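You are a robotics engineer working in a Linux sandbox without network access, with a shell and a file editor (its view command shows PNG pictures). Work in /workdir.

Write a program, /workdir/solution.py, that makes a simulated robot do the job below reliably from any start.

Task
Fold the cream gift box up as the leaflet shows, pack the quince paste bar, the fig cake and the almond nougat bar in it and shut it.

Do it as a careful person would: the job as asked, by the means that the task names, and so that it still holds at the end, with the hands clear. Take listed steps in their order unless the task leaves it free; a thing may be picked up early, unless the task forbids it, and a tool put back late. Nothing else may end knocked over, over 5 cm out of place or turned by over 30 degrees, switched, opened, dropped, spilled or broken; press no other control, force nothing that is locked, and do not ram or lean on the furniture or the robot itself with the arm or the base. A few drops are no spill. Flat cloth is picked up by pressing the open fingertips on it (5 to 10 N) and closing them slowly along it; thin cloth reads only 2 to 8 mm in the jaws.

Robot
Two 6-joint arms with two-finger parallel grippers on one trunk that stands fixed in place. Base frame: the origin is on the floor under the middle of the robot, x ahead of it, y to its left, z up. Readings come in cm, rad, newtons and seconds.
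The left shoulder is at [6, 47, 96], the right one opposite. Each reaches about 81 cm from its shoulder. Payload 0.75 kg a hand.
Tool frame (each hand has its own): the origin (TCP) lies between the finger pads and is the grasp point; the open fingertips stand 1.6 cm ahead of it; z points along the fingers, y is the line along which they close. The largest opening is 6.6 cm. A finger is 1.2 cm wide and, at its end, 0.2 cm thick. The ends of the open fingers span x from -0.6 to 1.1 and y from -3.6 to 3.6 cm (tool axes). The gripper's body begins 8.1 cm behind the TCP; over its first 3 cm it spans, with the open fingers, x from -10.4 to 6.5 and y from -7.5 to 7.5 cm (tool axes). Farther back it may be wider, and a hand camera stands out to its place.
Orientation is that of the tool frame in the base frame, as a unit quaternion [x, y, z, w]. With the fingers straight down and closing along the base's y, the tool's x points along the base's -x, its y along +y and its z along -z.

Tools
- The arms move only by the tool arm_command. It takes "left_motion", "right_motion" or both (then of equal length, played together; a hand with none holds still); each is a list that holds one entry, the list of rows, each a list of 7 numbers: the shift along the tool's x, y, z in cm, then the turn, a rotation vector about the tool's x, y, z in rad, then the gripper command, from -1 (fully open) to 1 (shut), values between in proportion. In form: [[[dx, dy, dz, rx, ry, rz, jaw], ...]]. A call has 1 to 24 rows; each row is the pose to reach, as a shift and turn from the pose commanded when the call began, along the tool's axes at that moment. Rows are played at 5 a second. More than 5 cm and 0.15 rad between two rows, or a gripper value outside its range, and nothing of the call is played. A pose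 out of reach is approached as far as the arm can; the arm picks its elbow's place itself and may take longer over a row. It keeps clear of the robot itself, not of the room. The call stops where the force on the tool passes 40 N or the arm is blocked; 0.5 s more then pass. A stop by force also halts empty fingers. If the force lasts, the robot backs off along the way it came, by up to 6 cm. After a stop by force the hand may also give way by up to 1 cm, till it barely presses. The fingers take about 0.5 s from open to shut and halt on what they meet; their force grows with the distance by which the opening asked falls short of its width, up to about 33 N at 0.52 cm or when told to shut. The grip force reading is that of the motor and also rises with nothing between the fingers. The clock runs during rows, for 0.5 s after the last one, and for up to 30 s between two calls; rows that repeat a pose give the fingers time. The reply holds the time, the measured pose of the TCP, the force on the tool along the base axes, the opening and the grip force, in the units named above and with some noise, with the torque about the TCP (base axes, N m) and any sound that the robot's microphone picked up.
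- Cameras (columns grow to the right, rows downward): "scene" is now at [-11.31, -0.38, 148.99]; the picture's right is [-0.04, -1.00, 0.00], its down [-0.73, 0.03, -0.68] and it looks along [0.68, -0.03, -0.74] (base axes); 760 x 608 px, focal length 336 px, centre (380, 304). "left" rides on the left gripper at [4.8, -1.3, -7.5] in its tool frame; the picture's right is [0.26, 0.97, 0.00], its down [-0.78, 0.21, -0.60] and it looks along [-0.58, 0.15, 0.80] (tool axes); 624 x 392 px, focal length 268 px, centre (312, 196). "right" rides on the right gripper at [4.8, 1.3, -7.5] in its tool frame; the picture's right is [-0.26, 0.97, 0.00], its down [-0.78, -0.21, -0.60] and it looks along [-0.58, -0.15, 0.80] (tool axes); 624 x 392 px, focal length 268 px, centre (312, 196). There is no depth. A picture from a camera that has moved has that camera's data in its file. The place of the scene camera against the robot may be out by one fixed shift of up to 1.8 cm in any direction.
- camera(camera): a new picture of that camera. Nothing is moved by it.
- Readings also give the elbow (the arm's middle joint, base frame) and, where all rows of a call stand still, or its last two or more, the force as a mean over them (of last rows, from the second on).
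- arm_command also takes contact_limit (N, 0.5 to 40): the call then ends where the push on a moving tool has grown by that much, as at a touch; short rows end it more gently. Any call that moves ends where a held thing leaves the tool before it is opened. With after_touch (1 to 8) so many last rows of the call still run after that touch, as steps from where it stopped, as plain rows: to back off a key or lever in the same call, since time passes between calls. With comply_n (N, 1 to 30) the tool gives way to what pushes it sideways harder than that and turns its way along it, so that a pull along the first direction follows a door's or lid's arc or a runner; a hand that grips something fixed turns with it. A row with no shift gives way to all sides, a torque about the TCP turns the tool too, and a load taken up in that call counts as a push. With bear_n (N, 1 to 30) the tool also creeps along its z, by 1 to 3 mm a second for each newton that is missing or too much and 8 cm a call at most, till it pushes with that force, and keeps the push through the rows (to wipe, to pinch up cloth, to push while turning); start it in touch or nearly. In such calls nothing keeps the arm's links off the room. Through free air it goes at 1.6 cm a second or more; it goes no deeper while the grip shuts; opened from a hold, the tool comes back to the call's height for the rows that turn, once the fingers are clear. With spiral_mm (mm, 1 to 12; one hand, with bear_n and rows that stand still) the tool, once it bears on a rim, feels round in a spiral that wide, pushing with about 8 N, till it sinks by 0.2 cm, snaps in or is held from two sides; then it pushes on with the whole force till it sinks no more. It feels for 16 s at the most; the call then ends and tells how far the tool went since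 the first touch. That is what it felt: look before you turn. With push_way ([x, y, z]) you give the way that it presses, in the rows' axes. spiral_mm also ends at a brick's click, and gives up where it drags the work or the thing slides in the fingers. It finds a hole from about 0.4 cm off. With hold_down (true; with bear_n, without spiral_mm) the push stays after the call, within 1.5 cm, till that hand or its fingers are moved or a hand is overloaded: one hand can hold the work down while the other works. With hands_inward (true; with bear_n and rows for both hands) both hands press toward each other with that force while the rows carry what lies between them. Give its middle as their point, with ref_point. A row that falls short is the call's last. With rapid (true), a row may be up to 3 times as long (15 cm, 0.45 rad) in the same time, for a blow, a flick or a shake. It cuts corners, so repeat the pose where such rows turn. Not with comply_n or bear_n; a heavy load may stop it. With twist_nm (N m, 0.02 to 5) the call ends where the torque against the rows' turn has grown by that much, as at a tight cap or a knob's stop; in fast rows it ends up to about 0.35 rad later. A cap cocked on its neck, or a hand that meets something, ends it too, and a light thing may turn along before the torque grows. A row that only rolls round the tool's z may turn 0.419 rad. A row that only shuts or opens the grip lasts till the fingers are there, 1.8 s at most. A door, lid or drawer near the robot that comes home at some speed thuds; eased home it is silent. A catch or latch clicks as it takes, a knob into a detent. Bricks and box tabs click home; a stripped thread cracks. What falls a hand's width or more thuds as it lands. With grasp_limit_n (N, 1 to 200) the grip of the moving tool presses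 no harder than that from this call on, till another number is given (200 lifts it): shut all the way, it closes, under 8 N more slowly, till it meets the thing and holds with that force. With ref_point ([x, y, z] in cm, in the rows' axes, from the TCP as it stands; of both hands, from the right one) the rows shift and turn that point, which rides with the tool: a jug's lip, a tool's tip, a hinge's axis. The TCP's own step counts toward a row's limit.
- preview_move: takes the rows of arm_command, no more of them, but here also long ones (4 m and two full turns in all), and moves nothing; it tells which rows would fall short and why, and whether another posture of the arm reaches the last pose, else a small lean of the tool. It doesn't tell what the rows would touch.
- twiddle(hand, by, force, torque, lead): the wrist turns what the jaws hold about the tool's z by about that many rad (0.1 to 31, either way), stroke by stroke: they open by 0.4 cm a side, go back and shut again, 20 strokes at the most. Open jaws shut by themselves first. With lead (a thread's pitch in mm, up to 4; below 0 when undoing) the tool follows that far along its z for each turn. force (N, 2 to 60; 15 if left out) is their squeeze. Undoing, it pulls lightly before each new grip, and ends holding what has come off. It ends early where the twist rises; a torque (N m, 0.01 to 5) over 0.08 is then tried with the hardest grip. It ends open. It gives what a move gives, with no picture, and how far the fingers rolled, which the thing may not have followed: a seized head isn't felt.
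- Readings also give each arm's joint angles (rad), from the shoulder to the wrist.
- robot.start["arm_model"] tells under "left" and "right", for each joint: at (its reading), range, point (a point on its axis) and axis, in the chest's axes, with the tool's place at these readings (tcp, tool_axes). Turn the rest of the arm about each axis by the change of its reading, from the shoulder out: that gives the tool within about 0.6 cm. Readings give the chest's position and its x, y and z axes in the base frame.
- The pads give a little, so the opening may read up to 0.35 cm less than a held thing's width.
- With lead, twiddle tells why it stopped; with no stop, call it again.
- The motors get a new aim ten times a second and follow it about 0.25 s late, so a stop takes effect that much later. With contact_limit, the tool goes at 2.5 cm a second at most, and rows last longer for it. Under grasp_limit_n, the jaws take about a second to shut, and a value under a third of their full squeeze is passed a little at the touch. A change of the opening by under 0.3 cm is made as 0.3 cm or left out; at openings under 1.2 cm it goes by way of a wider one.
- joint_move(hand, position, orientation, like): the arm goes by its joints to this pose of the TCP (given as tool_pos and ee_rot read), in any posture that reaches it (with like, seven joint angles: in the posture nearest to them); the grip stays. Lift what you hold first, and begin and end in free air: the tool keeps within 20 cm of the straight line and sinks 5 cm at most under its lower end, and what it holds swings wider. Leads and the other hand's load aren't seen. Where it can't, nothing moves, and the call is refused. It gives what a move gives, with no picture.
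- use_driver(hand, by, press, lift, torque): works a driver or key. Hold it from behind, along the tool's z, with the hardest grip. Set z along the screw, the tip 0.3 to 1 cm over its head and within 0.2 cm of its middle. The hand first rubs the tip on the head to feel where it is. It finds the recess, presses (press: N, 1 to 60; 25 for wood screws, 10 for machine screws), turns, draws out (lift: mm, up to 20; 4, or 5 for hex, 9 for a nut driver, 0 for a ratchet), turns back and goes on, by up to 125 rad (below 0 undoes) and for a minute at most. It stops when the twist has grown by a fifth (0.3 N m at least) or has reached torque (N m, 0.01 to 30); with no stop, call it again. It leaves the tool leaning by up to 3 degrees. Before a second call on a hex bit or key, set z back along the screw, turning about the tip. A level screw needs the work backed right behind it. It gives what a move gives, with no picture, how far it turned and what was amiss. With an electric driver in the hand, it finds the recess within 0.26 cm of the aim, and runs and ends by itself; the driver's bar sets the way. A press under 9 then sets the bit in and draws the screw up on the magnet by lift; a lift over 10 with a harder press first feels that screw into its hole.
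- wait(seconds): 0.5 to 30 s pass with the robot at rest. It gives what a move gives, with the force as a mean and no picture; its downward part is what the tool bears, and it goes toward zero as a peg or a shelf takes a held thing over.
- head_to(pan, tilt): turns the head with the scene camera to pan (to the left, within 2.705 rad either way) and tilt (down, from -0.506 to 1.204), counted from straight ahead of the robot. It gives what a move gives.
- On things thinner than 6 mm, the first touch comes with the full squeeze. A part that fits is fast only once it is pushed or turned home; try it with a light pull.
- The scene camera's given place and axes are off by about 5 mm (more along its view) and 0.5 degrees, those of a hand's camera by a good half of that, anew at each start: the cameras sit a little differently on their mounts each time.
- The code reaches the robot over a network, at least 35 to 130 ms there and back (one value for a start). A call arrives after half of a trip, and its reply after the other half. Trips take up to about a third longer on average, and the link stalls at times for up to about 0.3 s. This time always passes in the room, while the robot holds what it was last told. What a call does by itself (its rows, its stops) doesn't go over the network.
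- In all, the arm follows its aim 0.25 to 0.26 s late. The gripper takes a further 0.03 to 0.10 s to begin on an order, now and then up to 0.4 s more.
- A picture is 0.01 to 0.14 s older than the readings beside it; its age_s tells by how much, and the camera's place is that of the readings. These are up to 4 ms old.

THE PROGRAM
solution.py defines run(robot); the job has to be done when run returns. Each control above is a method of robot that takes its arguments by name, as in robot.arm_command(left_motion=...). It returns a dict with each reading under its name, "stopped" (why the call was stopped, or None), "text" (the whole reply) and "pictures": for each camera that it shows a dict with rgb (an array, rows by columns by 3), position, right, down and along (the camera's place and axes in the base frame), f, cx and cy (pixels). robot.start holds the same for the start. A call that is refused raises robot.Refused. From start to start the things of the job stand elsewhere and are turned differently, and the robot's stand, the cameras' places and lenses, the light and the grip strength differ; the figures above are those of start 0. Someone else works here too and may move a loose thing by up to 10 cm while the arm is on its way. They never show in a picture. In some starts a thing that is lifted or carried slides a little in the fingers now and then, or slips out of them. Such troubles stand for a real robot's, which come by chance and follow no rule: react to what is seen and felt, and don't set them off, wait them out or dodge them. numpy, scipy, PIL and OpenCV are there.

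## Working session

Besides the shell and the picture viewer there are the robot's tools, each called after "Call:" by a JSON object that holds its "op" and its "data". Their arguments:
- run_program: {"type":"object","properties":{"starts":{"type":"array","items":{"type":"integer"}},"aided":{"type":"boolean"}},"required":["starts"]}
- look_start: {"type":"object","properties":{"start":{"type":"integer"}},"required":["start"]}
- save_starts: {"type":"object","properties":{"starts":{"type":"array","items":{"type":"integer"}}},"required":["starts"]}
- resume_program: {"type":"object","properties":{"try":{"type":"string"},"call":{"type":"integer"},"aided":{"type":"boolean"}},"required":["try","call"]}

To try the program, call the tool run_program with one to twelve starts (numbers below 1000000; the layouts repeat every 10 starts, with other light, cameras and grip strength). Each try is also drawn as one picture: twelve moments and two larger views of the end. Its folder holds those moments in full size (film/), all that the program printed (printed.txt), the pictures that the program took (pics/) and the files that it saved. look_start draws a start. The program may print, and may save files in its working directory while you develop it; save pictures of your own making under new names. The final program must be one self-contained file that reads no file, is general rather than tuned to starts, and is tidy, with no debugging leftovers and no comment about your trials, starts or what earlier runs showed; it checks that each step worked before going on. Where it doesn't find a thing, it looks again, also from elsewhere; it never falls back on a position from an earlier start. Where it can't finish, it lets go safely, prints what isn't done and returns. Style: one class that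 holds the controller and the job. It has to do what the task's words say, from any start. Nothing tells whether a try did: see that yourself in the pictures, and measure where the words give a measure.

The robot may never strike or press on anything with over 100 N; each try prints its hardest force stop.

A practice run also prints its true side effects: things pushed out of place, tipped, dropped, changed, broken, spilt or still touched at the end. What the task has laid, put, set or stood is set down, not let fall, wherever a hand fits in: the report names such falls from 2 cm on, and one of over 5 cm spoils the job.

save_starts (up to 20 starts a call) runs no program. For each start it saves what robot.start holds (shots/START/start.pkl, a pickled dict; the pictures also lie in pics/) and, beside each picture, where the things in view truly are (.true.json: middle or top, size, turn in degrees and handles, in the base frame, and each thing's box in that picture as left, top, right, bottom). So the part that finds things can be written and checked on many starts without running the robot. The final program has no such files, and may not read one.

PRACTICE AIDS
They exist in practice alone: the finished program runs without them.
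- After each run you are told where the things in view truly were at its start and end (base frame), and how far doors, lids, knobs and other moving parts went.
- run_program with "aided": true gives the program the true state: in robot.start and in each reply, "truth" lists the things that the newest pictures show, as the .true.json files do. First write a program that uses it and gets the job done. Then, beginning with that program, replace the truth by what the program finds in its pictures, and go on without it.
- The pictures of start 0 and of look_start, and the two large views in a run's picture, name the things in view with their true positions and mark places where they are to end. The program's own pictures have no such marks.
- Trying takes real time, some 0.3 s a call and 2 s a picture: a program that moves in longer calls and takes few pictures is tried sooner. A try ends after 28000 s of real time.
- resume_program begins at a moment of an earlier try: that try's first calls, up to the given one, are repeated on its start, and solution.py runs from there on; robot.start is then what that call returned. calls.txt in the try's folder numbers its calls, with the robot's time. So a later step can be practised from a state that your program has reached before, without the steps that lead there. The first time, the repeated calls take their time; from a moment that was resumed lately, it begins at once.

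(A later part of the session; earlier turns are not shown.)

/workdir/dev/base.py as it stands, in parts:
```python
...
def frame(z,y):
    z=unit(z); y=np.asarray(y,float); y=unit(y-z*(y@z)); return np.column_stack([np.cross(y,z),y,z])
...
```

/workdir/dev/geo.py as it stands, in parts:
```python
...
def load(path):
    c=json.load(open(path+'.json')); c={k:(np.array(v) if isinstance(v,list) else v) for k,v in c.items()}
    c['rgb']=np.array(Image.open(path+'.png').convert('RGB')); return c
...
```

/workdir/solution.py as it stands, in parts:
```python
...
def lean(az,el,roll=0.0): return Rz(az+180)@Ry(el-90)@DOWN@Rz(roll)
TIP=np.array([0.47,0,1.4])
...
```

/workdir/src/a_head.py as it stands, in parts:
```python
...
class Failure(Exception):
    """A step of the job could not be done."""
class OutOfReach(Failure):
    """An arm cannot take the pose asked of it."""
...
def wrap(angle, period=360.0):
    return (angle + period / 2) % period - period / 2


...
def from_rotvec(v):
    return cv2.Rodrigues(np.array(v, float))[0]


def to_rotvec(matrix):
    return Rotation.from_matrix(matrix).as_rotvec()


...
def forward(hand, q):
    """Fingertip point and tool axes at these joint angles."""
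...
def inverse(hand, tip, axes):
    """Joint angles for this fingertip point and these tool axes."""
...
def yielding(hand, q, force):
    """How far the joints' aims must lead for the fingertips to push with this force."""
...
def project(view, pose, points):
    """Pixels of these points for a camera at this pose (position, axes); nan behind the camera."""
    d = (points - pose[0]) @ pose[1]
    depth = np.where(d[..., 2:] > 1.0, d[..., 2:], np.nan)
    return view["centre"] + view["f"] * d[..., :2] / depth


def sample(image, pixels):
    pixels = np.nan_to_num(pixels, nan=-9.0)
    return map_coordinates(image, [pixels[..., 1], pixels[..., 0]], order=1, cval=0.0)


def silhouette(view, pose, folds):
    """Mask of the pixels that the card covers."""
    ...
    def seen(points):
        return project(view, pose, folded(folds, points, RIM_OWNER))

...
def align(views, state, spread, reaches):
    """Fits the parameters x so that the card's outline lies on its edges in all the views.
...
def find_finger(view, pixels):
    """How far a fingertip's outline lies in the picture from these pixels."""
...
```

```bash
cd /workdir && cat > src/b_core.py <<'EOF'


def to_table(view, pose, height, key, cell=0.5):
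    """A layer of the view as a map of the plane at this height: rows along x, columns along y."""
    x, y = np.meshgrid(np.arange(*MAP_X, cell), np.arange(*MAP_Y, cell), indexing="ij")
    return sample(view[key], project(view, pose, np.stack([x, y, np.full_like(x, height)], -1)))


MAP_X, MAP_Y = (-10.0, 95.0), (-70.0, 70.0)
WORK_YAW = -90.0  # the lid points away from the robot
PRESS_POINTS = [np.array([side * u, v, CARD]) for side in (-1, 1) for u, v in (
    (19, 0), (13, 0), (12.7, -8.3), (12.7, 8.3), (11.3, 18), (6, 24.5), (7, -8.4), (7, 13), (7, 0))]
BLANK_MIDDLE = np.array([0.0, 6.0, 0.0])


class BoxPacker:
    """Drives both arms and does the job."""

    def __init__(self, robot):
        self.robot = robot
        self.reading = robot.start
        self.offset = {hand: np.zeros(6) for hand in HANDS}  # true joint angles less the readings
        self.mount_error = {camera: np.zeros(6) for camera in (*HANDS, "scene")}
        self.white = {}
        self.goal, self.aim, self.way, self.push, self.jaw = {}, {}, {}, {}, {}
        for hand in HANDS:
            self.resync(hand)
            self.jaw[hand] = self.width(hand)
        self.sightings, self.fingertips, self.stations = [], [], []
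        self.origin, self.yaw, self.folds = np.zeros(3), 0.0, {}
        self.sounds = []

    # ------------------------------------------------------------------------------------ motion

    def joints(self, hand):
        return np.array(self.reading[f"{hand}_joint angles"])[[0, 1, 3, 4, 5, 6]]

    def width(self, hand):
        return self.reading[f"{hand}_gripper_width"]

    def where(self, hand):
        return forward(hand, self.joints(hand) + self.offset[hand])

    def resync(self, hand):
        """Takes the arm's measured posture as its commanded one, as the robot does after a stop."""
        self.goal[hand] = self.joints(hand) + self.offset[hand]
        self.aim[hand] = self.joints(hand) - JOINT_SAG
        self.way[hand], self.push[hand] = np.zeros(6), np.zeros(3)

    def rows(self, hand, waypoints, step):
        """Straight lines through the waypoints (tip, axes, jaw, push), cut into rows; None keeps a value."""
        last = [*forward(hand, self.goal[hand]), self.jaw[hand], self.push[hand]]
        rows = []
        for waypoint in waypoints:
            tip, axes, jaw, push = [old if new is None else np.asarray(new, float)
                                    for old, new in itertools.zip_longest(last, waypoint)]
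            turn = to_rotvec(last[1].T @ axes)
            count = int(np.ceil(max(1, np.linalg.norm(tip - last[0]) / step - 1e-6, np.linalg.norm(turn) / 0.11,
                                    np.linalg.norm(push - last[3]) / 5)))
            for part in np.arange(1, count + 1) / count:
                q = inverse(hand, last[0] + part * (tip - last[0]), last[1] @ from_rotvec(part * turn))
                rows.append((q, last[2] + part * (jaw - last[2]), last[3] + part * (push - last[3])))
            last = [tip, axes, jaw, push]
        return rows

    def joint_rows(self, hand, tip, axes, jaw):
        """Rows that blend the joint angles, for a flight whose straight line the wrist cannot follow."""
        start, end = self.goal[hand], inverse(hand, tip, axes)
        count = int(abs(end - start).sum() / 0.05) + 1
        return [(start + (end - start) * part, jaw, np.zeros(3)) for part in np.arange(1, count + 1) / count]

    def play(self, paths, hold=0, settle=False, **options):
        """Plays rows on one arm or both, leading each joint by its friction; False after a stop."""
        length = max(map(len, paths.values())) + hold
        for first in range(0, length, 24):
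            motions = {}
            for hand, path in paths.items():
                tip0, axes0 = forward(hand, self.aim[hand])
                motion = []
                for k in range(first, min(first + 24, length)):
                    q, jaw, push = path[min(k, len(path) - 1)]
                    self.way[hand] = np.clip(self.way[hand] + (q - self.goal[hand]) / 0.002, -1, 1)
                    self.aim[hand] = (q - self.offset[hand] - JOINT_SAG + JOINT_LAG * self.way[hand]
                                      + yielding(hand, q, push))
                    self.goal[hand], self.jaw[hand], self.push[hand] = q, float(jaw), push
                    tip, axes = forward(hand, self.aim[hand])
                    shift = axes0.T @ (tip - axes @ TIP - tip0) + TIP
                    motion.append(np.r_[shift, to_rotvec(axes0.T @ axes), np.clip(1 - 2 * jaw / OPEN, -1, 1)].tolist())
                motions[f"{hand}_motion"] = [motion]
            self.reading = self.robot.arm_command(**motions, **options)
            if self.reading["stopped"] or "out of reach" in self.reading["text"]:
                for hand in paths:
                    self.resync(hand)
                return False
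        if settle:
            for hand in paths:
                error = self.joints(hand) + self.offset[hand] - self.goal[hand]
                self.aim[hand] = self.aim[hand] + 0.7 * error * (abs(self.way[hand]) > 0.99)
        return True

    def move(self, hand, *waypoints, step=3.0, **options):
        return self.play({hand: self.rows(hand, waypoints, step)}, **options)

    def move_both(self, waypoints, step=3.0, **options):
        """Moves the hands together, so that they pass each of their waypoints at the same time."""
        return self.play({hand: self.rows(hand, points, step) for hand, points in waypoints.items()}, **options)

    def fly(self, targets):
        """Takes hands through free air to (tip, axes, jaw)."""
        paths = {}
        for hand, target in targets.items():
            try:
                paths[hand] = self.rows(hand, [target], 3.5)
                if abs(np.diff([self.goal[hand]] + [row[0] for row in paths[hand]], axis=0)).max() > 0.3:
                    raise OutOfReach("the wrist would flip")
            except OutOfReach:
                paths[hand] = self.joint_rows(hand, *target)
        if not self.play(paths, hold=1, settle=True):
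            raise Failure("an arm was stopped on its way")

    def at(self, point):
        return self.origin + rz(self.yaw) @ point

    def pose(self, hand, point, azimuth, elevation, roll=0.0):
        """Tip and axes from values in the box frame, given as for the right hand and mirrored for the left."""
        flip = np.diag([HANDS[hand], 1.0, 1.0])
        axes = flip @ lean(azimuth, elevation, roll) @ np.diag([1.0, HANDS[hand], 1.0])
        return self.at(flip @ point), rz(self.yaw) @ axes

    def room_pose(self, hand, point, azimuth, elevation, roll=0.0):
        """The same from values in the base frame, with the height counted from the table."""
        flip = MIRROR if hand == "left" else np.eye(3)
        return flip @ point + self.origin[2] * UP, flip @ lean(azimuth, elevation, roll) @ flip

    def park(self):
        self.fly({hand: (*self.room_pose(hand, (30, -34, 24), -140, 85), OPEN) for hand in HANDS})

    # ------------------------------------------------------------------------------------ seeing

    def take(self, camera):
        """A new picture, white-balanced and split into the layers that the searches use."""
        self.reading = self.robot.camera(camera=camera)
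        picture = self.reading["pictures"][camera]
        rgb = gaussian_filter(picture["rgb"].astype(np.float32), (0.7, 0.7, 0))
        bright = (rgb[..., 0] > 150) & (rgb[..., 2] > 0.64 * rgb[..., 0])
        if camera not in self.white and bright.sum() > 3000:
            self.white[camera] = np.median(rgb[bright], 0)
        red, green, blue = np.moveaxis(rgb * 205 / self.white.get(camera, np.array([210, 200, 180])), -1, 0)
        axes = Rotation.from_matrix(np.column_stack([picture[key] for key in ("right", "down", "along")])).as_matrix()
        view = {"camera": camera, "f": picture["f"], "centre": np.array([picture["cx"], picture["cy"]]) - 0.5,
                "mount": (np.array(picture["position"]), axes), "q": None,
                "red": red, "green": green, "blue": blue,
                "card": np.float32((blue > 0.66 * red) & (red > 78) & (green > 0.8 * red)),
                "wood": np.float32((blue < 0.6 * red) & (red > 40) & (green < 0.88 * red))}
        if camera in HANDS:
            view["q"] = self.joints(camera)
            tip, tool = forward(camera, view["q"])
            view["mount"] = (tool.T @ (view["mount"][0] - tip) + TIP, tool.T @ axes)
        return view

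    @staticmethod
    def mounted(view, error):
        return view["mount"][0] + error[:3], view["mount"][1] @ from_rotvec(error[3:])

    def camera_pose(self, view, offset=None, mount_error=None):
        """Where the camera truly was, in the base frame."""
        camera = view["camera"]
        position, axes = self.mounted(view, (mount_error or self.mount_error)[camera])
        if camera not in HANDS:
            return position, axes
        tip, tool = forward(camera, view["q"] + (offset or self.offset)[camera])
        return tip + tool @ (position - TIP), tool @ axes

    @staticmethod
    def in_box_frame(pose, origin, yaw):
        return rz(-yaw) @ (pose[0] - origin), rz(-yaw) @ pose[1]

    def search_blank(self, view):
        """Looks for the flat blank's shape all over the table, and for the table's height by its size."""
        pose, best = self.camera_pose(view), (0.0, None, None)
        heights = [self.origin[2]] if self.stations else np.arange(66.0, 84.0, 2.0)
        shapes = {}
        for yaw in range(-180, 180, 4):
            shape = np.zeros((65, 65), np.uint8)
            for panel in PANELS.values():
                cv2.fillConvexPoly(shape, np.int32(((panel[3] @ rz(yaw).T)[:, 1::-1] + 32) * 16), 1, shift=4)
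            ring = cv2.dilate(shape, np.ones((7, 7), np.uint8)) - shape
            shapes[yaw] = np.float32(shape / shape.sum() - ring / ring.sum())
        for height in heights:
            signs = np.float32(to_table(view, pose, height, "card", 1.0) - to_table(view, pose, height, "wood", 1.0))
            for yaw, shape in shapes.items():
                _, score, _, (column, row) = cv2.minMaxLoc(cv2.matchTemplate(signs, shape, cv2.TM_CCORR))
                if score > best[0]:
                    best = (score, np.array([MAP_X[0] + row + 32, MAP_Y[0] + column + 32, height]), yaw)
        if best[0] < 0.85:
            return False
        _, self.origin, self.yaw = best
        return self.track([view], reaches=(6, 4, 3, 2), slack=2.0) > 60

    def track(self, views, free=(), reaches=(12, 8, 5, 3, 2), slack=1.0):
        """Refines the box's place and the folds named in free; returns how many edge points agree."""
        cameras = [self.camera_pose(view) for view in views]

        def unpack(x):
            return (self.origin + [x[0], x[1], 0], self.yaw + x[2],
                    {**self.folds, **{name: self.folds.get(name, 0.0) + d for name, d in zip(free, x[3:])}})

        def state(x):
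            origin, yaw, folds = unpack(x)
            return [self.in_box_frame(camera, origin, yaw) for camera in cameras], folds

        x, _, fitting = align(views, state, np.r_[slack, slack, 3 * slack, [6.0] * len(free)], reaches)
        self.origin, self.yaw, self.folds = unpack(x)
        return fitting

    def sight(self, view):
        """Notes where the camera stood against the flat blank, and where it saw the fingertips."""
        position, axes = self.in_box_frame(self.camera_pose(view), self.origin, self.yaw)
        own = view["camera"] in HANDS

        def state(x):
            return [(position + x[:3], from_rotvec(x[3:]) @ axes)], {}

        spread = [1.0] * 3 + [0.06] * 3 if own else [3.0] * 3 + [0.04] * 3
        x, covariance, fitting = align([view], state, np.array(spread),
                                       (35, 25, 15, 8, 5, 3, 2) if own else (6, 4, 3, 2))
        note = {key: view[key] for key in ("camera", "q", "mount", "f", "centre")}
        if fitting > 45:
            noise = np.diag(np.square([0.05] * 3 + [0.002] * 3)) if own else 0.0
            self.sightings.append({**note, "pose": state(x)[0][0], "station": len(self.stations) - 1,
                                   "weight": np.linalg.inv(np.linalg.cholesky(covariance + noise))})
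        if own and self.width(view["camera"]) > OPEN - 0.1:
            for outline in FINGER_OUTLINES * [1, HANDS[view["camera"]], 1]:
                pixels = project(view, view["mount"], outline)
                self.fingertips.append({**note, "point": outline[1:3].mean(0), "pixel": find_finger(view, pixels)
                                        + project(view, view["mount"], outline[1:3].mean(0))})

    def calibrate(self):
        """Fits joint offsets, camera mounts, table height and the blank's places to all the sightings."""
        spread = np.r_[[0.04] * 12, ([0.25] * 3 + [0.005] * 3) * 2, [1.2] * 3 + [0.009] * 3]

        def unpack(x):
            return (dict(zip(HANDS, x[:12].reshape(2, 6))), dict(zip(self.mount_error, x[12:30].reshape(3, 6))),
                    x[30], x[31:].reshape(-1, 3))

        def errors(x):
            offset, mount_error, height, stations = unpack(x)
            rows = [x[:30] / spread]
            for note in self.sightings:
                bx, by, yaw = stations[note["station"]]
                position, axes = self.in_box_frame(self.camera_pose(note, offset, mount_error), [bx, by, height], yaw)
                rows.append(note["weight"] @ np.r_[position - note["pose"][0], to_rotvec(axes @ note["pose"][1].T)])
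            for note in self.fingertips:
                mount = self.mounted(note, mount_error[note["camera"]])
                rows.append((project(note, mount, note["point"]) - note["pixel"]) / 1.5)
            return np.concatenate(rows)

        start = np.r_[np.ravel(list(self.offset.values())), np.ravel(list(self.mount_error.values())),
                      self.origin[2], np.ravel(self.stations)]
        fit = least_squares(errors, start, loss="soft_l1", f_scale=2.0, x_scale="jac", max_nfev=30)
        offset, self.mount_error, height, stations = unpack(fit.x)
        for hand in HANDS:
            self.goal[hand] = self.goal[hand] + offset[hand] - self.offset[hand]
        self.offset, self.stations = offset, list(stations)
        self.origin, self.yaw = np.array([*stations[-1][:2], height]), stations[-1][2]
        return fit

    def find_blank(self):
        """Finds the flat blank in the scene camera, moving the arms out of the way if need be."""
        for attempt in range(3):
            view = self.take("scene")
            if self.search_blank(view):
                return view
            self.fly({hand: (*self.room_pose(hand, (24, -42 - 4 * attempt, 26), 180, 85), OPEN) for hand in HANDS})
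        raise Failure("the flat box is not to be seen")

    def survey(self, poses):
        """Takes pictures of the blank from these poses of both hands and calibrates the robot with them."""
        for _ in range(3):
            view = self.find_blank()
            origin, yaw, count = self.origin, self.yaw, len(self.sightings)
            self.stations.append(np.array([*origin[:2], yaw]))
            self.sight(view)
            for pose in poses:
                self.fly({hand: (*self.room_pose(hand, *pose), OPEN) for hand in HANDS})
                for hand in HANDS:
                    self.sight(self.take(hand))
            self.park()
            self.find_blank()
            if np.linalg.norm(self.origin - origin) < 0.3 and abs(wrap(self.yaw - yaw)) < 1.0:
                return self.calibrate()
            del self.sightings[count:], self.stations[-1]
        raise Failure("the box does not lie still")

    def map_table(self, view):
        """Notes the part of the table that is seen to be there, and where the things at its back begin."""
        pose = self.camera_pose(view)
        wood = np.uint8(to_table(view, pose, self.origin[2], "wood", 1.0) > 0.5)
        _, labels, stats, _ = cv2.connectedComponentsWithStats(cv2.morphologyEx(wood, cv2.MORPH_OPEN, np.ones((3, 3))))
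        rows, columns = np.nonzero(labels == 1 + np.argmax(stats[1:, cv2.CC_STAT_AREA]))
        self.table = cv2.convexHull(np.float32(np.c_[rows + MAP_X[0], columns + MAP_Y[0]]))
        blank = silhouette(view, self.in_box_frame(pose, self.origin, self.yaw), self.folds)
        view["other"] = view["card"] * (1 - cv2.dilate(blank, np.ones((7, 7), np.uint8)))
        x = np.arange(*MAP_X, 0.5)
        middle = abs(np.arange(*MAP_Y, 0.5)) < 25
        blocked = (to_table(view, pose, self.origin[2], "other")[:, middle] > 0.5).sum(1) > 16
        self.far = x[np.argmax((blocked & (x > 50)) | (x > 80))]

    # ------------------------------------------------------------------------- moving the blank

    def blank_path(self, middle, turn, count):
        """The blank's origin and yaw while its middle goes straight to this place and it turns so far."""
        start = self.at(BLANK_MIDDLE)
        return [(start + part * (middle - start) - rz(self.yaw + part * turn) @ BLANK_MIDDLE, self.yaw + part * turn)
                for part in np.linspace(0, 1, count)]

    def plan_drag(self, middle, turn):
        """The two points, as far apart as can be, by which the hands can take the blank along that path."""
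        path = self.blank_path(middle, turn, 4)
        farthest = [(origin + RIM[::4, 0] @ rz(yaw).T)[:, 0].max() for origin, yaw in path]
        if max(farthest) > max(self.far - 1.0, farthest[0] + 0.1):
            return None
        tracks = {hand: [] for hand in HANDS}
        for hand, point in itertools.product(HANDS, PRESS_POINTS):
            track = np.array([origin + rz(yaw) @ point for origin, yaw in path])
            try:
                for tip in track:
                    inverse(hand, tip, self.drag_axes(hand))
            except OutOfReach:
                continue
            if all(tip[0] > 28 and cv2.pointPolygonTest(self.table, tuple(map(float, tip[:2])), True) > 1 for tip in track):
                tracks[hand].append((point, track))
        pairs = [(np.linalg.norm(a - b), {"left": a, "right": b})
                 for (a, left), (b, right) in itertools.product(tracks["left"], tracks["right"])
                 if (left - right)[:, 1].min() > 9]
        apart, points = max(pairs, key=lambda pair: pair[0], default=(0, None))
        return points if apart > 22 or abs(turn) < 15 else None

    def drag_axes(self, hand):
        return self.room_pose(hand, (0, 0, 0), -112, 58)[1]

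    def drag(self, points, middle, turn):
        """Presses two fingertips on the blank and slides it over the table."""
        path = self.blank_path(middle, turn, 9)
        tracks = {hand: np.array([origin + rz(yaw) @ point for origin, yaw in path]) + 0.3 * UP
                  for hand, point in points.items()}
        self.fly({hand: (track[0] + 7 * UP, self.drag_axes(hand), 0.0) for hand, track in tracks.items()})
        self.move_both({hand: [(track[0] + 1.5 * UP,)] for hand, track in tracks.items()}, step=1.5, settle=True)
        self.move_both({hand: [(track[0],), (None, None, None, -10 * UP)] for hand, track in tracks.items()}, step=0.5)
        pace = max(np.linalg.norm(np.diff(track, axis=0), axis=1).max() for track in tracks.values())
        paths = {}
        for hand, track in tracks.items():
            fine = np.array([np.interp(np.linspace(0, 8, int(8 * pace) + 4), range(9), c) for c in track.T]).T
            paths[hand] = [(b, None, None, 5 * (b - a) / (np.linalg.norm(b - a) + 0.05) - 10 * UP)
                           for a, b in zip(fine, fine[1:])]
        self.play({hand: [(inverse(hand, tip, self.drag_axes(hand)), 0.0, push) for tip, _, _, push in path]
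                   for hand, path in paths.items()}, hold=1)
        self.move_both({hand: [(self.where(hand)[0], None, None, np.zeros(3)), (self.where(hand)[0] + 7 * UP,)]
                        for hand in HANDS}, step=2.0)
        self.origin, self.yaw = path[-1]

    def place_blank(self):
        """Slides and turns the flat blank to where both arms can work on it, with its lid away from the robot."""
        for _ in range(12):
            self.map_table(self.find_blank())
            goal = np.array([min(self.far - 22.5, 44.0), 0.0, self.origin[2]])
            pivot = np.array([min(self.far - 26.5, 43.0), 0.0, self.origin[2]])
            needed = wrap(WORK_YAW - self.yaw)
            if abs(needed) < 4 and np.linalg.norm(self.at(BLANK_MIDDLE) - goal) < 1.6:
                return
            for limit in (60, 48, 36, 24, 12, 0):
                turn = np.clip(needed, -limit, limit)
                middle = goal if turn == needed else pivot
                points = self.plan_drag(middle, turn)
                if points:
                    self.drag(points, middle, turn)
                    self.park()
                    break
        raise Failure("the flat box could not be brought into place")

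    def prepare(self):
        self.reading = self.robot.head_to(pan=0.0, tilt=0.95)
        self.origin[2] = self.where("right")[0][2] - 28
        self.park()
        self.survey([((36, -14, 20), -130, 85, 0), ((42, -15, 16), -100, 62, 35), ((33, -13, 17), -130, 60, 80)])
        self.place_blank()
        self.survey([((38, -17, 9), -90, 35, 90), ((48, -14, 11), -90, 45, 90), ((36, -11, 11), -110, 65, 0),
                     ((38, -12, 13), -150, 55, 60)])
EOF
cat > src/z_dev.py <<'EOF'


import pickle, base64, time, traceback
np.set_printoptions(precision=2,suppress=True,linewidth=200)
class Counter:
    def __init__(s,r,n): s.r=r; s.n=n; s.start=r.start; s.Refused=r.Refused; s.T={}; s.seen=[]; s.f=open('log.txt','w'); s.note(r.start)
    def note(s,r):
        if r.get('truth') and r.get('pictures'):
            s.seen=[]
            for t in r['truth']:
                n=t['name'].replace('cream gift box ','').replace('cream gift box','box').replace(' wall','').replace('lid wing','wing').replace(' flap',''); s.T[n]=t; s.seen.append(n)
    def __getattr__(s,k):
        def f(**kw):
            s.n+=1; r=getattr(s.r,k)(**kw); s.note(r)
            extra=[l for l in r.get('text','').split('\n') if l.strip() and not l.startswith(('stops so','t:','left_','right_','chest','head','left joints','right joints','truth'))]
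            if k!='camera' and (extra or r.get('stopped')): print(f'   #{s.n} TEXT',str(extra)[:300],file=s.f); s.f.flush()
            return r
        return f
class Dev(BoxPacker):
    def log(s,*a): print(f"#{s.robot.n} {s.reading['t']:.0f}s",*a,file=s.robot.f); s.robot.f.flush()
    def mark(s,name):
        st={k:v for k,v in s.__dict__.items() if k not in('robot','reading')}
        pickle.dump((s.robot.n,st),open(f'state_{name}.pkl','wb')); s.log('MARK',name)
    def truth(s,tag='',cam='scene',take=True):
        if take: s.take(cam)
        T=s.robot.T
        if 'box' in T:
            b=T['box']; s.log('TRUE',tag,b['centre'],b['yaw'],b['tilt'],{n:round(T[n]['now']) for n in s.robot.seen if 'now' in T[n] and abs(T[n]['now'])>1.5})
    def tipbox(s,h): return rz(-s.yaw)@(s.where(h)[0]-s.origin)
    def calibrate(s):
        t=time.process_time(); fit=super().calibrate()
        s.log('CAL n',{c:sum(x['camera']==c for x in s.sightings) for c in s.mount_error},'chi %.2f max %.1f'%(np.sqrt(np.mean(fit.fun[30:]**2)),abs(fit.fun).max()),'box',s.origin,round(s.yaw,1),'cpu %.1f'%(time.process_time()-t))
        for h in HANDS: s.log('   ',h,np.degrees(s.offset[h]),s.mount_error[h][:3])
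        s.truth('cal',take=False)
    def drag(s,points,middle,turn):
        s.log('DRAG from',s.origin[:2],round(s.yaw),'turn %.0f'%turn,'to',middle[:2],{h:p[:2].tolist() for h,p in points.items()},'far',s.far); super().drag(points,middle,turn)
def run(robot):
    n,st=pickle.loads(base64.b64decode(STATE)) if STATE else (0,{})
    b=Dev(Counter(robot,n)); b.__dict__.update(st)
    try: script(b)
    except Exception: b.log(traceback.format_exc()[-1500:]); print('FAILED',traceback.format_exc()[-200:])
EOF
cat > dev/mk.py <<'EOF'
# usage: mk.py script.py [run state]
import sys,glob,base64,pickle
parts=sorted(glob.glob('/workdir/src/[a-z]_*.py')); st=''
if len(sys.argv)>2:
    d=glob.glob('/workdir/runs/'+sys.argv[2]+'*')[0]; raw=open(f'{d}/state_{sys.argv[3]}.pkl','rb').read(); st=base64.b64encode(raw).decode(); print(d.split('/')[-1],'call',pickle.loads(raw)[0])
src=''.join(open(p).read() for p in parts)+f'\nSTATE={st!r}\n'+open(sys.argv[1]).read()
compile(src,'solution.py','exec'); open('/workdir/solution.py','w').write(src)
EOF
cat > dev/s1.py <<'EOF'
def script(b):
    b.prepare(); b.mark('ready')
EOF
python3 dev/mk.py dev/s1.py
cat > dev/t13.py <<'EOF'
import sys,json,glob
exec(open('solution.py').read())
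class Fake:
    def __init__(s,st): s.start=st
    def camera(s,camera): return s.start
for s in range(10):
    st=pickle.load(open(f'shots/{s}/start.pkl','rb')); b=BoxPacker(Fake(st)); t=time.time(); v=b.take('scene'); ok=b.search_blank(v)
    T=json.load(open(f'shots/{s}/pics/000_scene.true.json'))['things'][0]
    print(s,ok,b.origin,round(b.yaw,1),T['centre'],T['yaw'],'%.1fs'%(time.time()-t),end=' ')
    if ok:
        b.map_table(v); print('far',b.far,'near',b.table[:,0,0].min(),end=' '); b.stations.append(0); t=time.time()
        for h in HANDS: b.sight(b.take(h))
        print(len(b.sightings),'%.1fs'%(time.time()-t),'tipz',b.where('right')[0][2].round(1),end='')
    print()
for p in [((30,-34,24),-140,85),((36, -14, 20), -130, 85, 0), ((42, -15, 16), -100, 62, 35), ((33, -13, 17), -130, 60, 80),((38, -17, 9), -90, 35, 90), ((48, -14, 11), -90, 45, 90), ((36, -11, 11), -110, 65, 0),((38, -12, 13), -150, 55, 60)]:
    try: print(p,inverse('right',*b.room_pose('right',*p)))
    except Exception as e: print(p,e)
EOF
python3 dev/t13.py
```

```text
0 True [48.62 -1.34 76.  ] 120.7 [48.4, -1.8, 74.1] 120.0 0.5s far 73.5 near 29.0 2 0.1s tipz 102.9
1 True [48.42 -7.32 74.  ] 72.3 [47.6, -7.7, 74.1] 72.0 0.5s far 69.0 near 23.0 2 0.1s tipz 100.7
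2 True [38.33 -8.22 74.  ] -44.4 [36.6, -7.9, 74.1] -44.0 0.5s far 65.0 near 24.0 2 0.1s tipz 99.6
3 True [32.92 17.62 72.  ] -116.9 [30.9, 16.6, 74.1] -117.0 0.5s far 68.0 near 24.0 2 0.1s tipz 92.7
4 True [42.87  3.28 74.  ] 57.3 [41.7, 4.0, 74.1] 58.0 0.5s far 67.0 near 23.0 2 0.1s tipz 96.3
5 True [50.77  5.65 72.  ] 56.9 [48.5, 5.8, 74.1] 57.0 0.5s far 69.0 near 24.0 2 0.1s tipz 102.2
6 True [32.79 10.01 74.  ] -87.2 [31.7, 9.9, 74.1] -87.0 0.5s far 65.0 near 23.0 2 0.1s tipz 92.9
7 True [ 37.06 -10.96  74.  ] -59.8 [37.3, -10.1, 74.1] -60.0 0.5s far 67.5 near 21.0 2 0.1s tipz 103.6
8 True [35.66 -1.37 74.  ] -125.8 [35.8, -1.9, 74.1] -126.0 0.5s far 68.0 near 22.0 2 0.2s tipz 95.4
9 True [34.35 10.4  72.  ] -163.0 [32.5, 8.6, 74.1] -163.0 0.5s far 67.0 near 23.0 2 0.1s tipz 92.9
((30, -34, 24), -140, 85) [ 0.48 -0.29  2.16  0.02  1.18 -0.22]
((36, -14, 20), -130, 85, 0) [ 0.83  0.3   1.59  0.    1.17 -0.04]
((42, -15, 16), -100, 62, 35) [ 0.57  0.32  1.78  0.52  0.76 -0.55]
((33, -13, 17), -130, 60, 80) [ 0.9   0.08  2.12 -0.03  0.42  1.45]
((38, -17, 9), -90, 35, 90) [ 0.36  0.5   2.12  1.53  0.87 -0.92]
((48, -14, 11), -90, 45, 90) [ 0.4   0.62  1.62  1.04  0.86 -0.3 ]
((36, -11, 11), -110, 65, 0) [ 0.8   0.35  1.93  0.38  0.49 -0.72]
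((38, -12, 13), -150, 55, 60) [ 0.93  0.27  2.05 -0.75  0.33  2.11]
```

```bash
cd /workdir && python3 - <<'EOF'
s=open('src/b_core.py').read()
s=s.replace('''        self.origin[2] = self.where("right")[0][2] - 28\n''','')
s=s.replace('(30, -34, 24), -140, 85','(30, -34, 98 - self.origin[2]), -140, 85').replace('(24, -42 - 4 * attempt, 26), 180, 85','(26, -44, 99 + 3 * attempt - self.origin[2]), -170, 85')
open('src/b_core.py','w').write(s)
EOF
python3 dev/mk.py dev/s1.py
cat > dev/logs.sh <<'EOF'
# usage: logs.sh [prefix] [grep pattern]
p=${1:-$(ls /workdir/runs | tail -1 | cut -c1-3)}; [ "$p" = "-" ] && p=$(ls /workdir/runs | tail -1 | cut -c1-3)
for d in /workdir/runs/${p}_*; do echo "== $(basename $d)"; grep -E "${2:-.}" $d/log.txt | cut -c1-260; done
EOF
```

```text
(no output)
```

Call:
{"op": "run_program", "data": {"starts": [0,3,7,9], "aided": true}}

```text
start 0: the program crashed; ended at 6 s after 5 calls; force stops 0; side effects: none; picture: runs/015_start0/film.png
truly, at the start (base frame, cm): cream gift box middle [48.4, -1.8, 74.1], turned 120.0 degrees; quince paste bar middle [39.9, 30.3, 75.0], turned 85.0 degrees; cream gift box inside top [48.1, -2.0, 74.3], turned 120.0 degrees; fig cake middle [51.2, 41.6, 75.0], turned -37.0 degrees; almond nougat bar middle [66.9, -39.6, 75.0], turned 100.0 degrees; cream gift box right lid wing middle [28.3, -0.7, 74.1], turned to 0.0 degrees (shut 90.0, open 0.0); cream gift box lid middle [34.1, -10.2, 74.1], turned to -0.0 degrees (shut 90.0, open 0.0); cream gift box tuck flap middle [27.3, -14.2, 74.1], turned to -0.0 degrees (shut 90.0, open 0.0); cream gift box right inner wall middle [38.9, 14.5, 74.1], turned to 0.0 degrees (shut 90.0, open 0.0); cream gift box right wall top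 middle [40.3, 12.0, 74.1], turned to 0.0 degrees (shut 90.0, open 0.0); cream gift box right back ear middle [35.0, 4.8, 74.1], turned to 0.0 degrees (shut 90.0, open 0.0); cream gift box back wall middle [41.2, -6.1, 74.1], turned to -0.0 degrees (shut 90.0, open 0.0); cream gift box right outer wall middle [41.8, 9.4, 74.1], turned to 0.0 degrees (shut 90.0, open 0.0); cream gift box right front ear middle [49.2, 13.2, 74.1], turned to -0.0 degrees (shut 90.0, open 0.0); cream gift box left lid wing middle [39.6, -19.9, 74.1], turned to 0.0 degrees (shut 90.0, open 0.0); cream gift box left back ear middle [47.6, -16.8, 74.1], turned to 0.0 degrees (shut 90.0, open 0.0)
truly, at the end (base frame, cm): cream gift box middle [48.4, -1.8, 74.1], turned 120.0 degrees; quince paste bar middle [39.9, 30.3, 75.0], turned 85.0 degrees; cream gift box inside top [48.1, -2.0, 74.3], turned 120.0 degrees; fig cake middle [51.2, 41.6, 75.0], turned -37.0 degrees; almond nougat bar middle [66.9, -39.6, 75.0], turned 100.0 degrees; cream gift box lid middle [34.1, -10.2, 74.1], turned to -0.0 degrees (shut 90.0, open 0.0); cream gift box right inner wall middle [38.9, 14.5, 74.1], turned to 0.0 degrees (shut 90.0, open 0.0); cream gift box right wall top middle [40.3, 12.0, 74.1], turned to 0.0 degrees (shut 90.0, open 0.0); cream gift box left lid wing middle [39.6, -19.9, 74.1], turned to 0.0 degrees (shut 90.0, open 0.0); cream gift box right outer wall middle [41.8, 9.4, 74.1], turned to 0.0 degrees (shut 90.0, open 0.0); cream gift box tuck flap middle [27.3, -14.2, 74.1], turned to -0.0 degrees (shut 90.0, open 0.0); cream gift box back wall middle [41.2, -6.1, 74.1], turned to -0.0 degrees (shut 90.0, open 0.0); cream gift box right back ear middle [35.0, 4.8, 74.1], turned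 to 0.0 degrees (shut 90.0, open 0.0); cream gift box left back ear middle [47.6, -16.8, 74.1], turned to 0.0 degrees (shut 90.0, open 0.0); cream gift box right front ear middle [49.2, 13.2, 74.1], turned to -0.0 degrees (shut 90.0, open 0.0); cream gift box right lid wing middle [28.3, -0.7, 74.1], turned to 0.0 degrees (shut 90.0, open 0.0)
truly, parts that move: cream gift box right lid wing turns from 90 (shut) to 0 (open) degrees: 0 at the start, 0 to 0 on the way, 0 at the end; cream gift box lid turns from 90 (shut) to 0 (open) degrees: -0 at the start, -0 to -0 on the way, -0 at the end; cream gift box tuck flap turns from 90 (shut) to 0 (open) degrees: -0 at the start, -0 to -0 on the way, -0 at the end; cream gift box right inner wall turns from 90 (shut) to 0 (open) degrees: 0 at the start, 0 to 0 on the way, 0 at the end; cream gift box right wall top turns from 90 (shut) to 0 (open) degrees: 0 at the start, 0 to 0 on the way, 0 at the end; cream gift box right back ear turns from 90 (shut) to 0 (open) degrees: 0 at the start, 0 to 0 on the way, 0 at the end; cream gift box back wall turns from 90 (shut) to 0 (open) degrees: -0 at the start, -0 to -0 on the way, -0 at the end; cream gift box right outer wall turns from 90 (shut) to 0 (open) degrees: 0 at the start, 0 to 0 on the way, 0 at the end
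Traceback (most recent call last):
  File "solution.py", line 732, in run
    try: script(b)
         ~~~~~~^^^
  File "solution.py", line 737, in script
    b.prepare(); b.mark('ready')
    ~~~~~~~~~^^
  File "solution.py", line 689, in prepare
    self.survey([((36, -14, 20), -130, 85, 0), ((42, -15, 16), -100, 62, 35), ((33, -13, 17), -130, 60, 80)])
    ~~~~~~~~~~~^^^^^^^^^^^^^^^^^^^^^^^^^^^^^^^^^^^^^^^^^^^^^^^^^^^^^^^^^^^^^^^^^^^^^^^^^^^^^^^^^^^^^^^^^^^^^^
  File "solution.py", line 592, in survey
    self.sight(self.take(hand))
               ~~~~~~~~~^^^^^^
  File "solution.py", line 461, in take
    view["q"] = self.joints(camera)
                ~~~~~~~~~~~^^^^^^^^
  File "solution.py", line 341, in joints
    return np.array(self.reading[f"{hand}_joint angles"])[[0, 1, 3, 4, 5, 6]]
                    ~~~~~~~~~~~~^^^^^^^^^^^^^^^^^^^^^^^^
KeyError: 'left_joint angles'

During handling of the above exception, another exception occurred:

Traceback (most recent call last):
  File "solution.py", line 733, in run
    except Exception: b.log(traceback.format_exc()[-1500:]); print('FAILED',traceback.format_exc()[-200:])
                      ~~~~~^^^^^^^^^^^^^^^^^^^^^^^^^^^^^^^^
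  File "solution.py", line 712, in log
    def log(s,*a): print(f"#{s.robot.n} {s.reading['t']:.0f}s",*a,file=s.robot.f); s.robot.f.flush()
                                         ~~~~~~~~~^^^^^
KeyError: 't'

start 3: the program crashed; ended at 7 s after 5 calls; force stops 0; side effects: none; picture: runs/015_start3/film.png
truly, at the start (base frame, cm): cream gift box middle [30.9, 16.6, 74.1], turned -117.0 degrees; quince paste bar middle [55.2, 33.1, 75.0], turned -3.0 degrees; cream gift box inside top [31.3, 16.5, 74.3], turned -117.0 degrees; fig cake middle [33.7, 40.4, 75.0], turned 36.0 degrees; almond nougat bar middle [23.1, -28.1, 75.0], turned 67.0 degrees; cream gift box right back ear middle [32.6, 1.7, 74.1], turned to 0.0 degrees (shut 90.0, open 0.0); cream gift box right wall top middle [23.7, 2.4, 74.1], turned to 0.0 degrees (shut 90.0, open 0.0); cream gift box right outer wall middle [25.0, 5.0, 74.1], turned to -0.0 degrees (shut 90.0, open 0.0); cream gift box right inner wall middle [22.4, -0.2, 74.1], turned to 0.0 degrees (shut 90.0, open 0.0); cream gift box right lid wing middle [40.9, -0.9, 74.1], turned to 0.0 degrees (shut 90.0, open 0.0); cream gift box back wall middle [38.4, 12.8, 74.1], turned to -0.0 degrees (shut 90.0, open 0.0); cream gift box left inner wall middle [39.4, 33.5, 74.1], turned to 0.0 degrees (shut 90.0, open 0.0); cream gift box left wall top middle [38.1, 30.9, 74.1], turned to 0.0 degrees (shut 90.0, open 0.0); cream gift box lid middle [45.8, 9.1, 74.1], turned to -0.0 degrees (shut 90.0, open 0.0); cream gift box left outer wall middle [36.8, 28.2, 74.1], turned to -0.0 degrees (shut 90.0, open 0.0); cream gift box left front ear middle [29.2, 31.5, 74.1], turned to -0.0 degrees (shut 90.0, open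 0.0)
truly, at the end (base frame, cm): cream gift box middle [30.9, 16.6, 74.1], turned -117.0 degrees; quince paste bar middle [55.2, 33.1, 75.0], turned -3.0 degrees; cream gift box inside top [31.3, 16.5, 74.3], turned -117.0 degrees; fig cake middle [33.7, 40.4, 75.0], turned 36.0 degrees; almond nougat bar middle [23.1, -28.1, 75.0], turned 67.0 degrees; cream gift box back wall middle [38.4, 12.8, 74.1], turned to -0.0 degrees (shut 90.0, open 0.0); cream gift box lid middle [45.8, 9.1, 74.1], turned to -0.0 degrees (shut 90.0, open 0.0); cream gift box right back ear middle [32.6, 1.7, 74.1], turned to 0.0 degrees (shut 90.0, open 0.0); cream gift box left back ear middle [43.9, 24.1, 74.1], turned to 0.0 degrees (shut 90.0, open 0.0); cream gift box right outer wall middle [25.0, 5.0, 74.1], turned to -0.0 degrees (shut 90.0, open 0.0); cream gift box right lid wing middle [40.9, -0.9, 74.1], turned to 0.0 degrees (shut 90.0, open 0.0); cream gift box front wall middle [23.4, 20.4, 74.1], turned to 0.0 degrees (shut 90.0, open 0.0); cream gift box left outer wall middle [36.8, 28.2, 74.1], turned to -0.0 degrees (shut 90.0, open 0.0); cream gift box left lid wing middle [50.9, 19.0, 74.1], turned to 0.0 degrees (shut 90.0, open 0.0); cream gift box right wall top middle [23.7, 2.4, 74.1], turned to 0.0 degrees (shut 90.0, open 0.0); cream gift box left wall top middle [38.1, 30.9, 74.1], turned to 0.0 degrees (shut 90.0, open 0.0)
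truly, parts that move: cream gift box right back ear turns from 90 (shut) to 0 (open) degrees: 0 at the start, 0 to 0 on the way, 0 at the end; cream gift box right wall top turns from 90 (shut) to 0 (open) degrees: 0 at the start, 0 to 0 on the way, 0 at the end; cream gift box right outer wall turns from 90 (shut) to 0 (open) degrees: -0 at the start, -0 to -0 on the way, -0 at the end; cream gift box right inner wall turns from 90 (shut) to 0 (open) degrees: 0 at the start, 0 to 0 on the way, 0 at the end; cream gift box right lid wing turns from 90 (shut) to 0 (open) degrees: 0 at the start, 0 to 0 on the way, 0 at the end; cream gift box back wall turns from 90 (shut) to 0 (open) degrees: -0 at the start, -0 to -0 on the way, -0 at the end; cream gift box left inner wall turns from 90 (shut) to 0 (open) degrees: 0 at the start, 0 to 0 on the way, 0 at the end; cream gift box left wall top turns from 90 (shut) to 0 (open) degrees: 0 at the start, 0 to 0 on the way, 0 at the end
Traceback (most recent call last):
  File "solution.py", line 732, in run
    try: script(b)
         ~~~~~~^^^
  File "solution.py", line 737, in script
    b.prepare(); b.mark('ready')
    ~~~~~~~~~^^
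  File "solution.py", line 689, in prepare
    self.survey([((36, -14, 20), -130, 85, 0), ((42, -15, 16), -100, 62, 35), ((33, -13, 17), -130, 60, 80)])
    ~~~~~~~~~~~^^^^^^^^^^^^^^^^^^^^^^^^^^^^^^^^^^^^^^^^^^^^^^^^^^^^^^^^^^^^^^^^^^^^^^^^^^^^^^^^^^^^^^^^^^^^^^
  File "solution.py", line 592, in survey
    self.sight(self.take(hand))
               ~~~~~~~~~^^^^^^
  File "solution.py", line 461, in take
    view["q"] = self.joints(camera)
                ~~~~~~~~~~~^^^^^^^^
  File "solution.py", line 341, in joints
    return np.array(self.reading[f"{hand}_joint angles"])[[0, 1, 3, 4, 5, 6]]
                    ~~~~~~~~~~~~^^^^^^^^^^^^^^^^^^^^^^^^
KeyError: 'left_joint angles'

During handling of the above exception, another exception occurred:

Traceback (most recent call last):
  File "solution.py", line 733, in run
    except Exception: b.log(traceback.format_exc()[-1500:]); print('FAILED',traceback.format_exc()[-200:])
                      ~~~~~^^^^^^^^^^^^^^^^^^^^^^^^^^^^^^^^
  File "solution.py", line 712, in log
    def log(s,*a): print(f"#{s.robot.n} {s.reading['t']:.0f}s",*a,file=s.robot.f); s.robot.f.flush()
                                         ~~~~~~~~~^^^^^
KeyError: 't'

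start 7: the program crashed; ended at 6 s after 5 calls; force stops 0; side effects: none; picture: runs/015_start7/film.png
truly, at the start (base frame, cm): cream gift box middle [37.3, -10.1, 74.1], turned -60.0 degrees; quince paste bar middle [36.7, 33.9, 75.0], turned -105.0 degrees; cream gift box inside top [37.6, -9.9, 74.3], turned -60.0 degrees; fig cake middle [46.9, 31.6, 75.0], turned 27.0 degrees; almond nougat bar middle [30.0, -37.5, 75.0], turned -171.0 degrees; cream gift box left inner wall middle [27.8, 6.3, 74.1], turned to 0.0 degrees (shut 90.0, open 0.0); cream gift box left wall top middle [29.3, 3.8, 74.1], turned to 0.0 degrees (shut 90.0, open 0.0); cream gift box left back ear middle [38.2, 4.9, 74.1], turned to 0.0 degrees (shut 90.0, open 0.0); cream gift box front wall middle [30.1, -14.3, 74.1], turned to 0.0 degrees (shut 90.0, open 0.0); cream gift box left outer wall middle [30.8, 1.2, 74.1], turned to -0.0 degrees (shut 90.0, open 0.0); cream gift box right front ear middle [36.4, -25.0, 74.1], turned to -0.0 degrees (shut 90.0, open 0.0); cream gift box left lid wing middle [46.2, 8.0, 74.1], turned to 0.0 degrees (shut 90.0, open 0.0); cream gift box right outer wall middle [43.8, -21.3, 74.1], turned to -0.0 degrees (shut 90.0, open 0.0); cream gift box left front ear middle [23.9, -3.4, 74.1], turned to -0.0 degrees (shut 90.0, open 0.0); cream gift box right wall top middle [45.3, -23.9, 74.1], turned to 0.0 degrees (shut 90.0, open 0.0); cream gift box back wall middle [44.6, -5.8, 74.1], turned to -0.0 degrees (shut 90.0, open 0.0)
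truly, at the end (base frame, cm): cream gift box middle [37.3, -10.1, 74.1], turned -60.0 degrees; quince paste bar middle [36.7, 33.9, 75.0], turned -105.0 degrees; cream gift box inside top [37.6, -9.9, 74.3], turned -60.0 degrees; fig cake middle [46.9, 31.6, 75.0], turned 27.0 degrees; almond nougat bar middle [30.0, -37.5, 75.0], turned -171.0 degrees; cream gift box front wall middle [30.1, -14.3, 74.1], turned to 0.0 degrees (shut 90.0, open 0.0); cream gift box left back ear middle [38.2, 4.9, 74.1], turned to 0.0 degrees (shut 90.0, open 0.0); cream gift box right outer wall middle [43.8, -21.3, 74.1], turned to -0.0 degrees (shut 90.0, open 0.0); cream gift box right front ear middle [36.4, -25.0, 74.1], turned to -0.0 degrees (shut 90.0, open 0.0); cream gift box left inner wall middle [27.8, 6.3, 74.1], turned to 0.0 degrees (shut 90.0, open 0.0); cream gift box left lid wing middle [46.2, 8.0, 74.1], turned to 0.0 degrees (shut 90.0, open 0.0); cream gift box back wall middle [44.6, -5.8, 74.1], turned to -0.0 degrees (shut 90.0, open 0.0); cream gift box left wall top middle [29.3, 3.8, 74.1], turned to 0.0 degrees (shut 90.0, open 0.0); cream gift box right wall top middle [45.3, -23.9, 74.1], turned to 0.0 degrees (shut 90.0, open 0.0); cream gift box left outer wall middle [30.8, 1.2, 74.1], turned to -0.0 degrees (shut 90.0, open 0.0); cream gift box right back ear middle [50.7, -16.7, 74.1], turned to 0.0 degrees (shut 90.0, open 0.0)
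truly, parts that move: cream gift box left inner wall turns from 90 (shut) to 0 (open) degrees: 0 at the start, 0 to 0 on the way, 0 at the end; cream gift box left wall top turns from 90 (shut) to 0 (open) degrees: 0 at the start, 0 to 0 on the way, 0 at the end; cream gift box left back ear turns from 90 (shut) to 0 (open) degrees: 0 at the start, 0 to 0 on the way, 0 at the end; cream gift box front wall turns from 90 (shut) to 0 (open) degrees: 0 at the start, 0 to 0 on the way, 0 at the end; cream gift box left outer wall turns from 90 (shut) to 0 (open) degrees: -0 at the start, -0 to -0 on the way, -0 at the end; cream gift box right front ear turns from 90 (shut) to 0 (open) degrees: -0 at the start, -0 to -0 on the way, -0 at the end; cream gift box left lid wing turns from 90 (shut) to 0 (open) degrees: 0 at the start, 0 to 0 on the way, 0 at the end; cream gift box right outer wall turns from 90 (shut) to 0 (open) degrees: -0 at the start, -0 to -0 on the way, -0 at the end
Traceback (most recent call last):
  File "solution.py", line 732, in run
    try: script(b)
         ~~~~~~^^^
  File "solution.py", line 737, in script
    b.prepare(); b.mark('ready')
    ~~~~~~~~~^^
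  File "solution.py", line 689, in prepare
    self.survey([((36, -14, 20), -130, 85, 0), ((42, -15, 16), -100, 62, 35), ((33, -13, 17), -130, 60, 80)])
    ~~~~~~~~~~~^^^^^^^^^^^^^^^^^^^^^^^^^^^^^^^^^^^^^^^^^^^^^^^^^^^^^^^^^^^^^^^^^^^^^^^^^^^^^^^^^^^^^^^^^^^^^^
  File "solution.py", line 592, in survey
    self.sight(self.take(hand))
               ~~~~~~~~~^^^^^^
  File "solution.py", line 461, in take
    view["q"] = self.joints(camera)
                ~~~~~~~~~~~^^^^^^^^
  File "solution.py", line 341, in joints
    return np.array(self.reading[f"{hand}_joint angles"])[[0, 1, 3, 4, 5, 6]]
                    ~~~~~~~~~~~~^^^^^^^^^^^^^^^^^^^^^^^^
KeyError: 'left_joint angles'

During handling of the above exception, another exception occurred:

Traceback (most recent call last):
  File "solution.py", line 733, in run
    except Exception: b.log(traceback.format_exc()[-1500:]); print('FAILED',traceback.format_exc()[-200:])
                      ~~~~~^^^^^^^^^^^^^^^^^^^^^^^^^^^^^^^^
  File "solution.py", line 712, in log
    def log(s,*a): print(f"#{s.robot.n} {s.reading['t']:.0f}s",*a,file=s.robot.f); s.robot.f.flush()
                                         ~~~~~~~~~^^^^^
KeyError: 't'

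start 9: the program crashed; ended at 7 s after 5 calls; force stops 0; side effects: none; picture: runs/015_start9/film.png
truly, at the start (base frame, cm): cream gift box middle [32.5, 8.6, 74.1], turned -163.0 degrees; quince paste bar middle [30.5, 33.7, 75.0], turned -8.0 degrees; cream gift box inside top [32.6, 8.3, 74.3], turned -163.0 degrees; fig cake middle [51.5, 35.0, 75.0], turned -149.0 degrees; almond nougat bar middle [42.2, -29.0, 75.0], turned 20.0 degrees; cream gift box right lid wing middle [26.9, -10.7, 74.1], turned to 0.0 degrees (shut 90.0, open 0.0); cream gift box right back ear middle [23.0, -3.0, 74.1], turned to 0.0 degrees (shut 90.0, open 0.0); cream gift box lid middle [37.5, -7.2, 74.1], turned to -0.0 degrees (shut 90.0, open 0.0); cream gift box back wall middle [35.0, 0.6, 74.1], turned to -0.0 degrees (shut 90.0, open 0.0); cream gift box right outer wall middle [20.1, 4.7, 74.1], turned to -0.0 degrees (shut 90.0, open 0.0); cream gift box tuck flap middle [39.9, -14.8, 74.1], turned to -0.0 degrees (shut 90.0, open 0.0); cream gift box left lid wing middle [48.1, -4.0, 74.1], turned to 0.0 degrees (shut 90.0, open 0.0); cream gift box left back ear middle [46.9, 4.5, 74.1], turned to 0.0 degrees (shut 90.0, open 0.0); cream gift box front wall middle [30.0, 16.6, 74.1], turned to 0.0 degrees (shut 90.0, open 0.0); cream gift box left outer wall middle [44.9, 12.5, 74.1], turned to -0.0 degrees (shut 90.0, open 0.0); cream gift box left front ear middle [41.9, 20.3, 74.1], turned to -0.0 degrees (shut 90.0, open 0.0)
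truly, at the end (base frame, cm): cream gift box middle [32.5, 8.6, 74.1], turned -163.0 degrees; quince paste bar middle [30.5, 33.7, 75.0], turned -8.0 degrees; cream gift box inside top [32.6, 8.3, 74.3], turned -163.0 degrees; fig cake middle [51.5, 35.0, 75.0], turned -149.0 degrees; almond nougat bar middle [42.2, -29.0, 75.0], turned 20.0 degrees; cream gift box tuck flap middle [39.9, -14.8, 74.1], turned to -0.0 degrees (shut 90.0, open 0.0); cream gift box lid middle [37.5, -7.2, 74.1], turned to -0.0 degrees (shut 90.0, open 0.0); cream gift box front wall middle [30.0, 16.6, 74.1], turned to 0.0 degrees (shut 90.0, open 0.0); cream gift box left front ear middle [41.9, 20.3, 74.1], turned to -0.0 degrees (shut 90.0, open 0.0); cream gift box left outer wall middle [44.9, 12.5, 74.1], turned to -0.0 degrees (shut 90.0, open 0.0); cream gift box right lid wing middle [26.9, -10.7, 74.1], turned to 0.0 degrees (shut 90.0, open 0.0); cream gift box left wall top middle [47.7, 13.4, 74.1], turned to 0.0 degrees (shut 90.0, open 0.0); cream gift box back wall middle [35.0, 0.6, 74.1], turned to -0.0 degrees (shut 90.0, open 0.0); cream gift box left inner wall middle [50.5, 14.3, 74.1], turned to 0.0 degrees (shut 90.0, open 0.0); cream gift box left back ear middle [46.9, 4.5, 74.1], turned to 0.0 degrees (shut 90.0, open 0.0); cream gift box left lid wing middle [48.1, -4.0, 74.1], turned to 0.0 degrees (shut 90.0, open 0.0)
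truly, parts that move: cream gift box right lid wing turns from 90 (shut) to 0 (open) degrees: 0 at the start, 0 to 0 on the way, 0 at the end; cream gift box right back ear turns from 90 (shut) to 0 (open) degrees: 0 at the start, 0 to 0 on the way, 0 at the end; cream gift box lid turns from 90 (shut) to 0 (open) degrees: -0 at the start, -0 to -0 on the way, -0 at the end; cream gift box back wall turns from 90 (shut) to 0 (open) degrees: -0 at the start, -0 to -0 on the way, -0 at the end; cream gift box right outer wall turns from 90 (shut) to 0 (open) degrees: -0 at the start, -0 to -0 on the way, -0 at the end; cream gift box tuck flap turns from 90 (shut) to 0 (open) degrees: -0 at the start, -0 to -0 on the way, -0 at the end; cream gift box left lid wing turns from 90 (shut) to 0 (open) degrees: 0 at the start, 0 to 0 on the way, 0 at the end; cream gift box left back ear turns from 90 (shut) to 0 (open) degrees: 0 at the start, 0 to 0 on the way, 0 at the end
Traceback (most recent call last):
  File "solution.py", line 732, in run
    try: script(b)
         ~~~~~~^^^
  File "solution.py", line 737, in script
    b.prepare(); b.mark('ready')
    ~~~~~~~~~^^
  File "solution.py", line 689, in prepare
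    self.survey([((36, -14, 20), -130, 85, 0), ((42, -15, 16), -100, 62, 35), ((33, -13, 17), -130, 60, 80)])
    ~~~~~~~~~~~^^^^^^^^^^^^^^^^^^^^^^^^^^^^^^^^^^^^^^^^^^^^^^^^^^^^^^^^^^^^^^^^^^^^^^^^^^^^^^^^^^^^^^^^^^^^^^
  File "solution.py", line 592, in survey
    self.sight(self.take(hand))
               ~~~~~~~~~^^^^^^
  File "solution.py", line 461, in take
    view["q"] = self.joints(camera)
                ~~~~~~~~~~~^^^^^^^^
  File "solution.py", line 341, in joints
    return np.array(self.reading[f"{hand}_joint angles"])[[0, 1, 3, 4, 5, 6]]
                    ~~~~~~~~~~~~^^^^^^^^^^^^^^^^^^^^^^^^
KeyError: 'left_joint angles'

During handling of the above exception, another exception occurred:

Traceback (most recent call last):
  File "solution.py", line 733, in run
    except Exception: b.log(traceback.format_exc()[-1500:]); print('FAILED',traceback.format_exc()[-200:])
                      ~~~~~^^^^^^^^^^^^^^^^^^^^^^^^^^^^^^^^
  File "solution.py", line 712, in log
    def log(s,*a): print(f"#{s.robot.n} {s.reading['t']:.0f}s",*a,file=s.robot.f); s.robot.f.flush()
                                         ~~~~~~~~~^^^^^
KeyError: 't'
```

```bash
cd /workdir; sh dev/logs.sh
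```

```text
== 015_start0
== 015_start3
== 015_start7
== 015_start9
```

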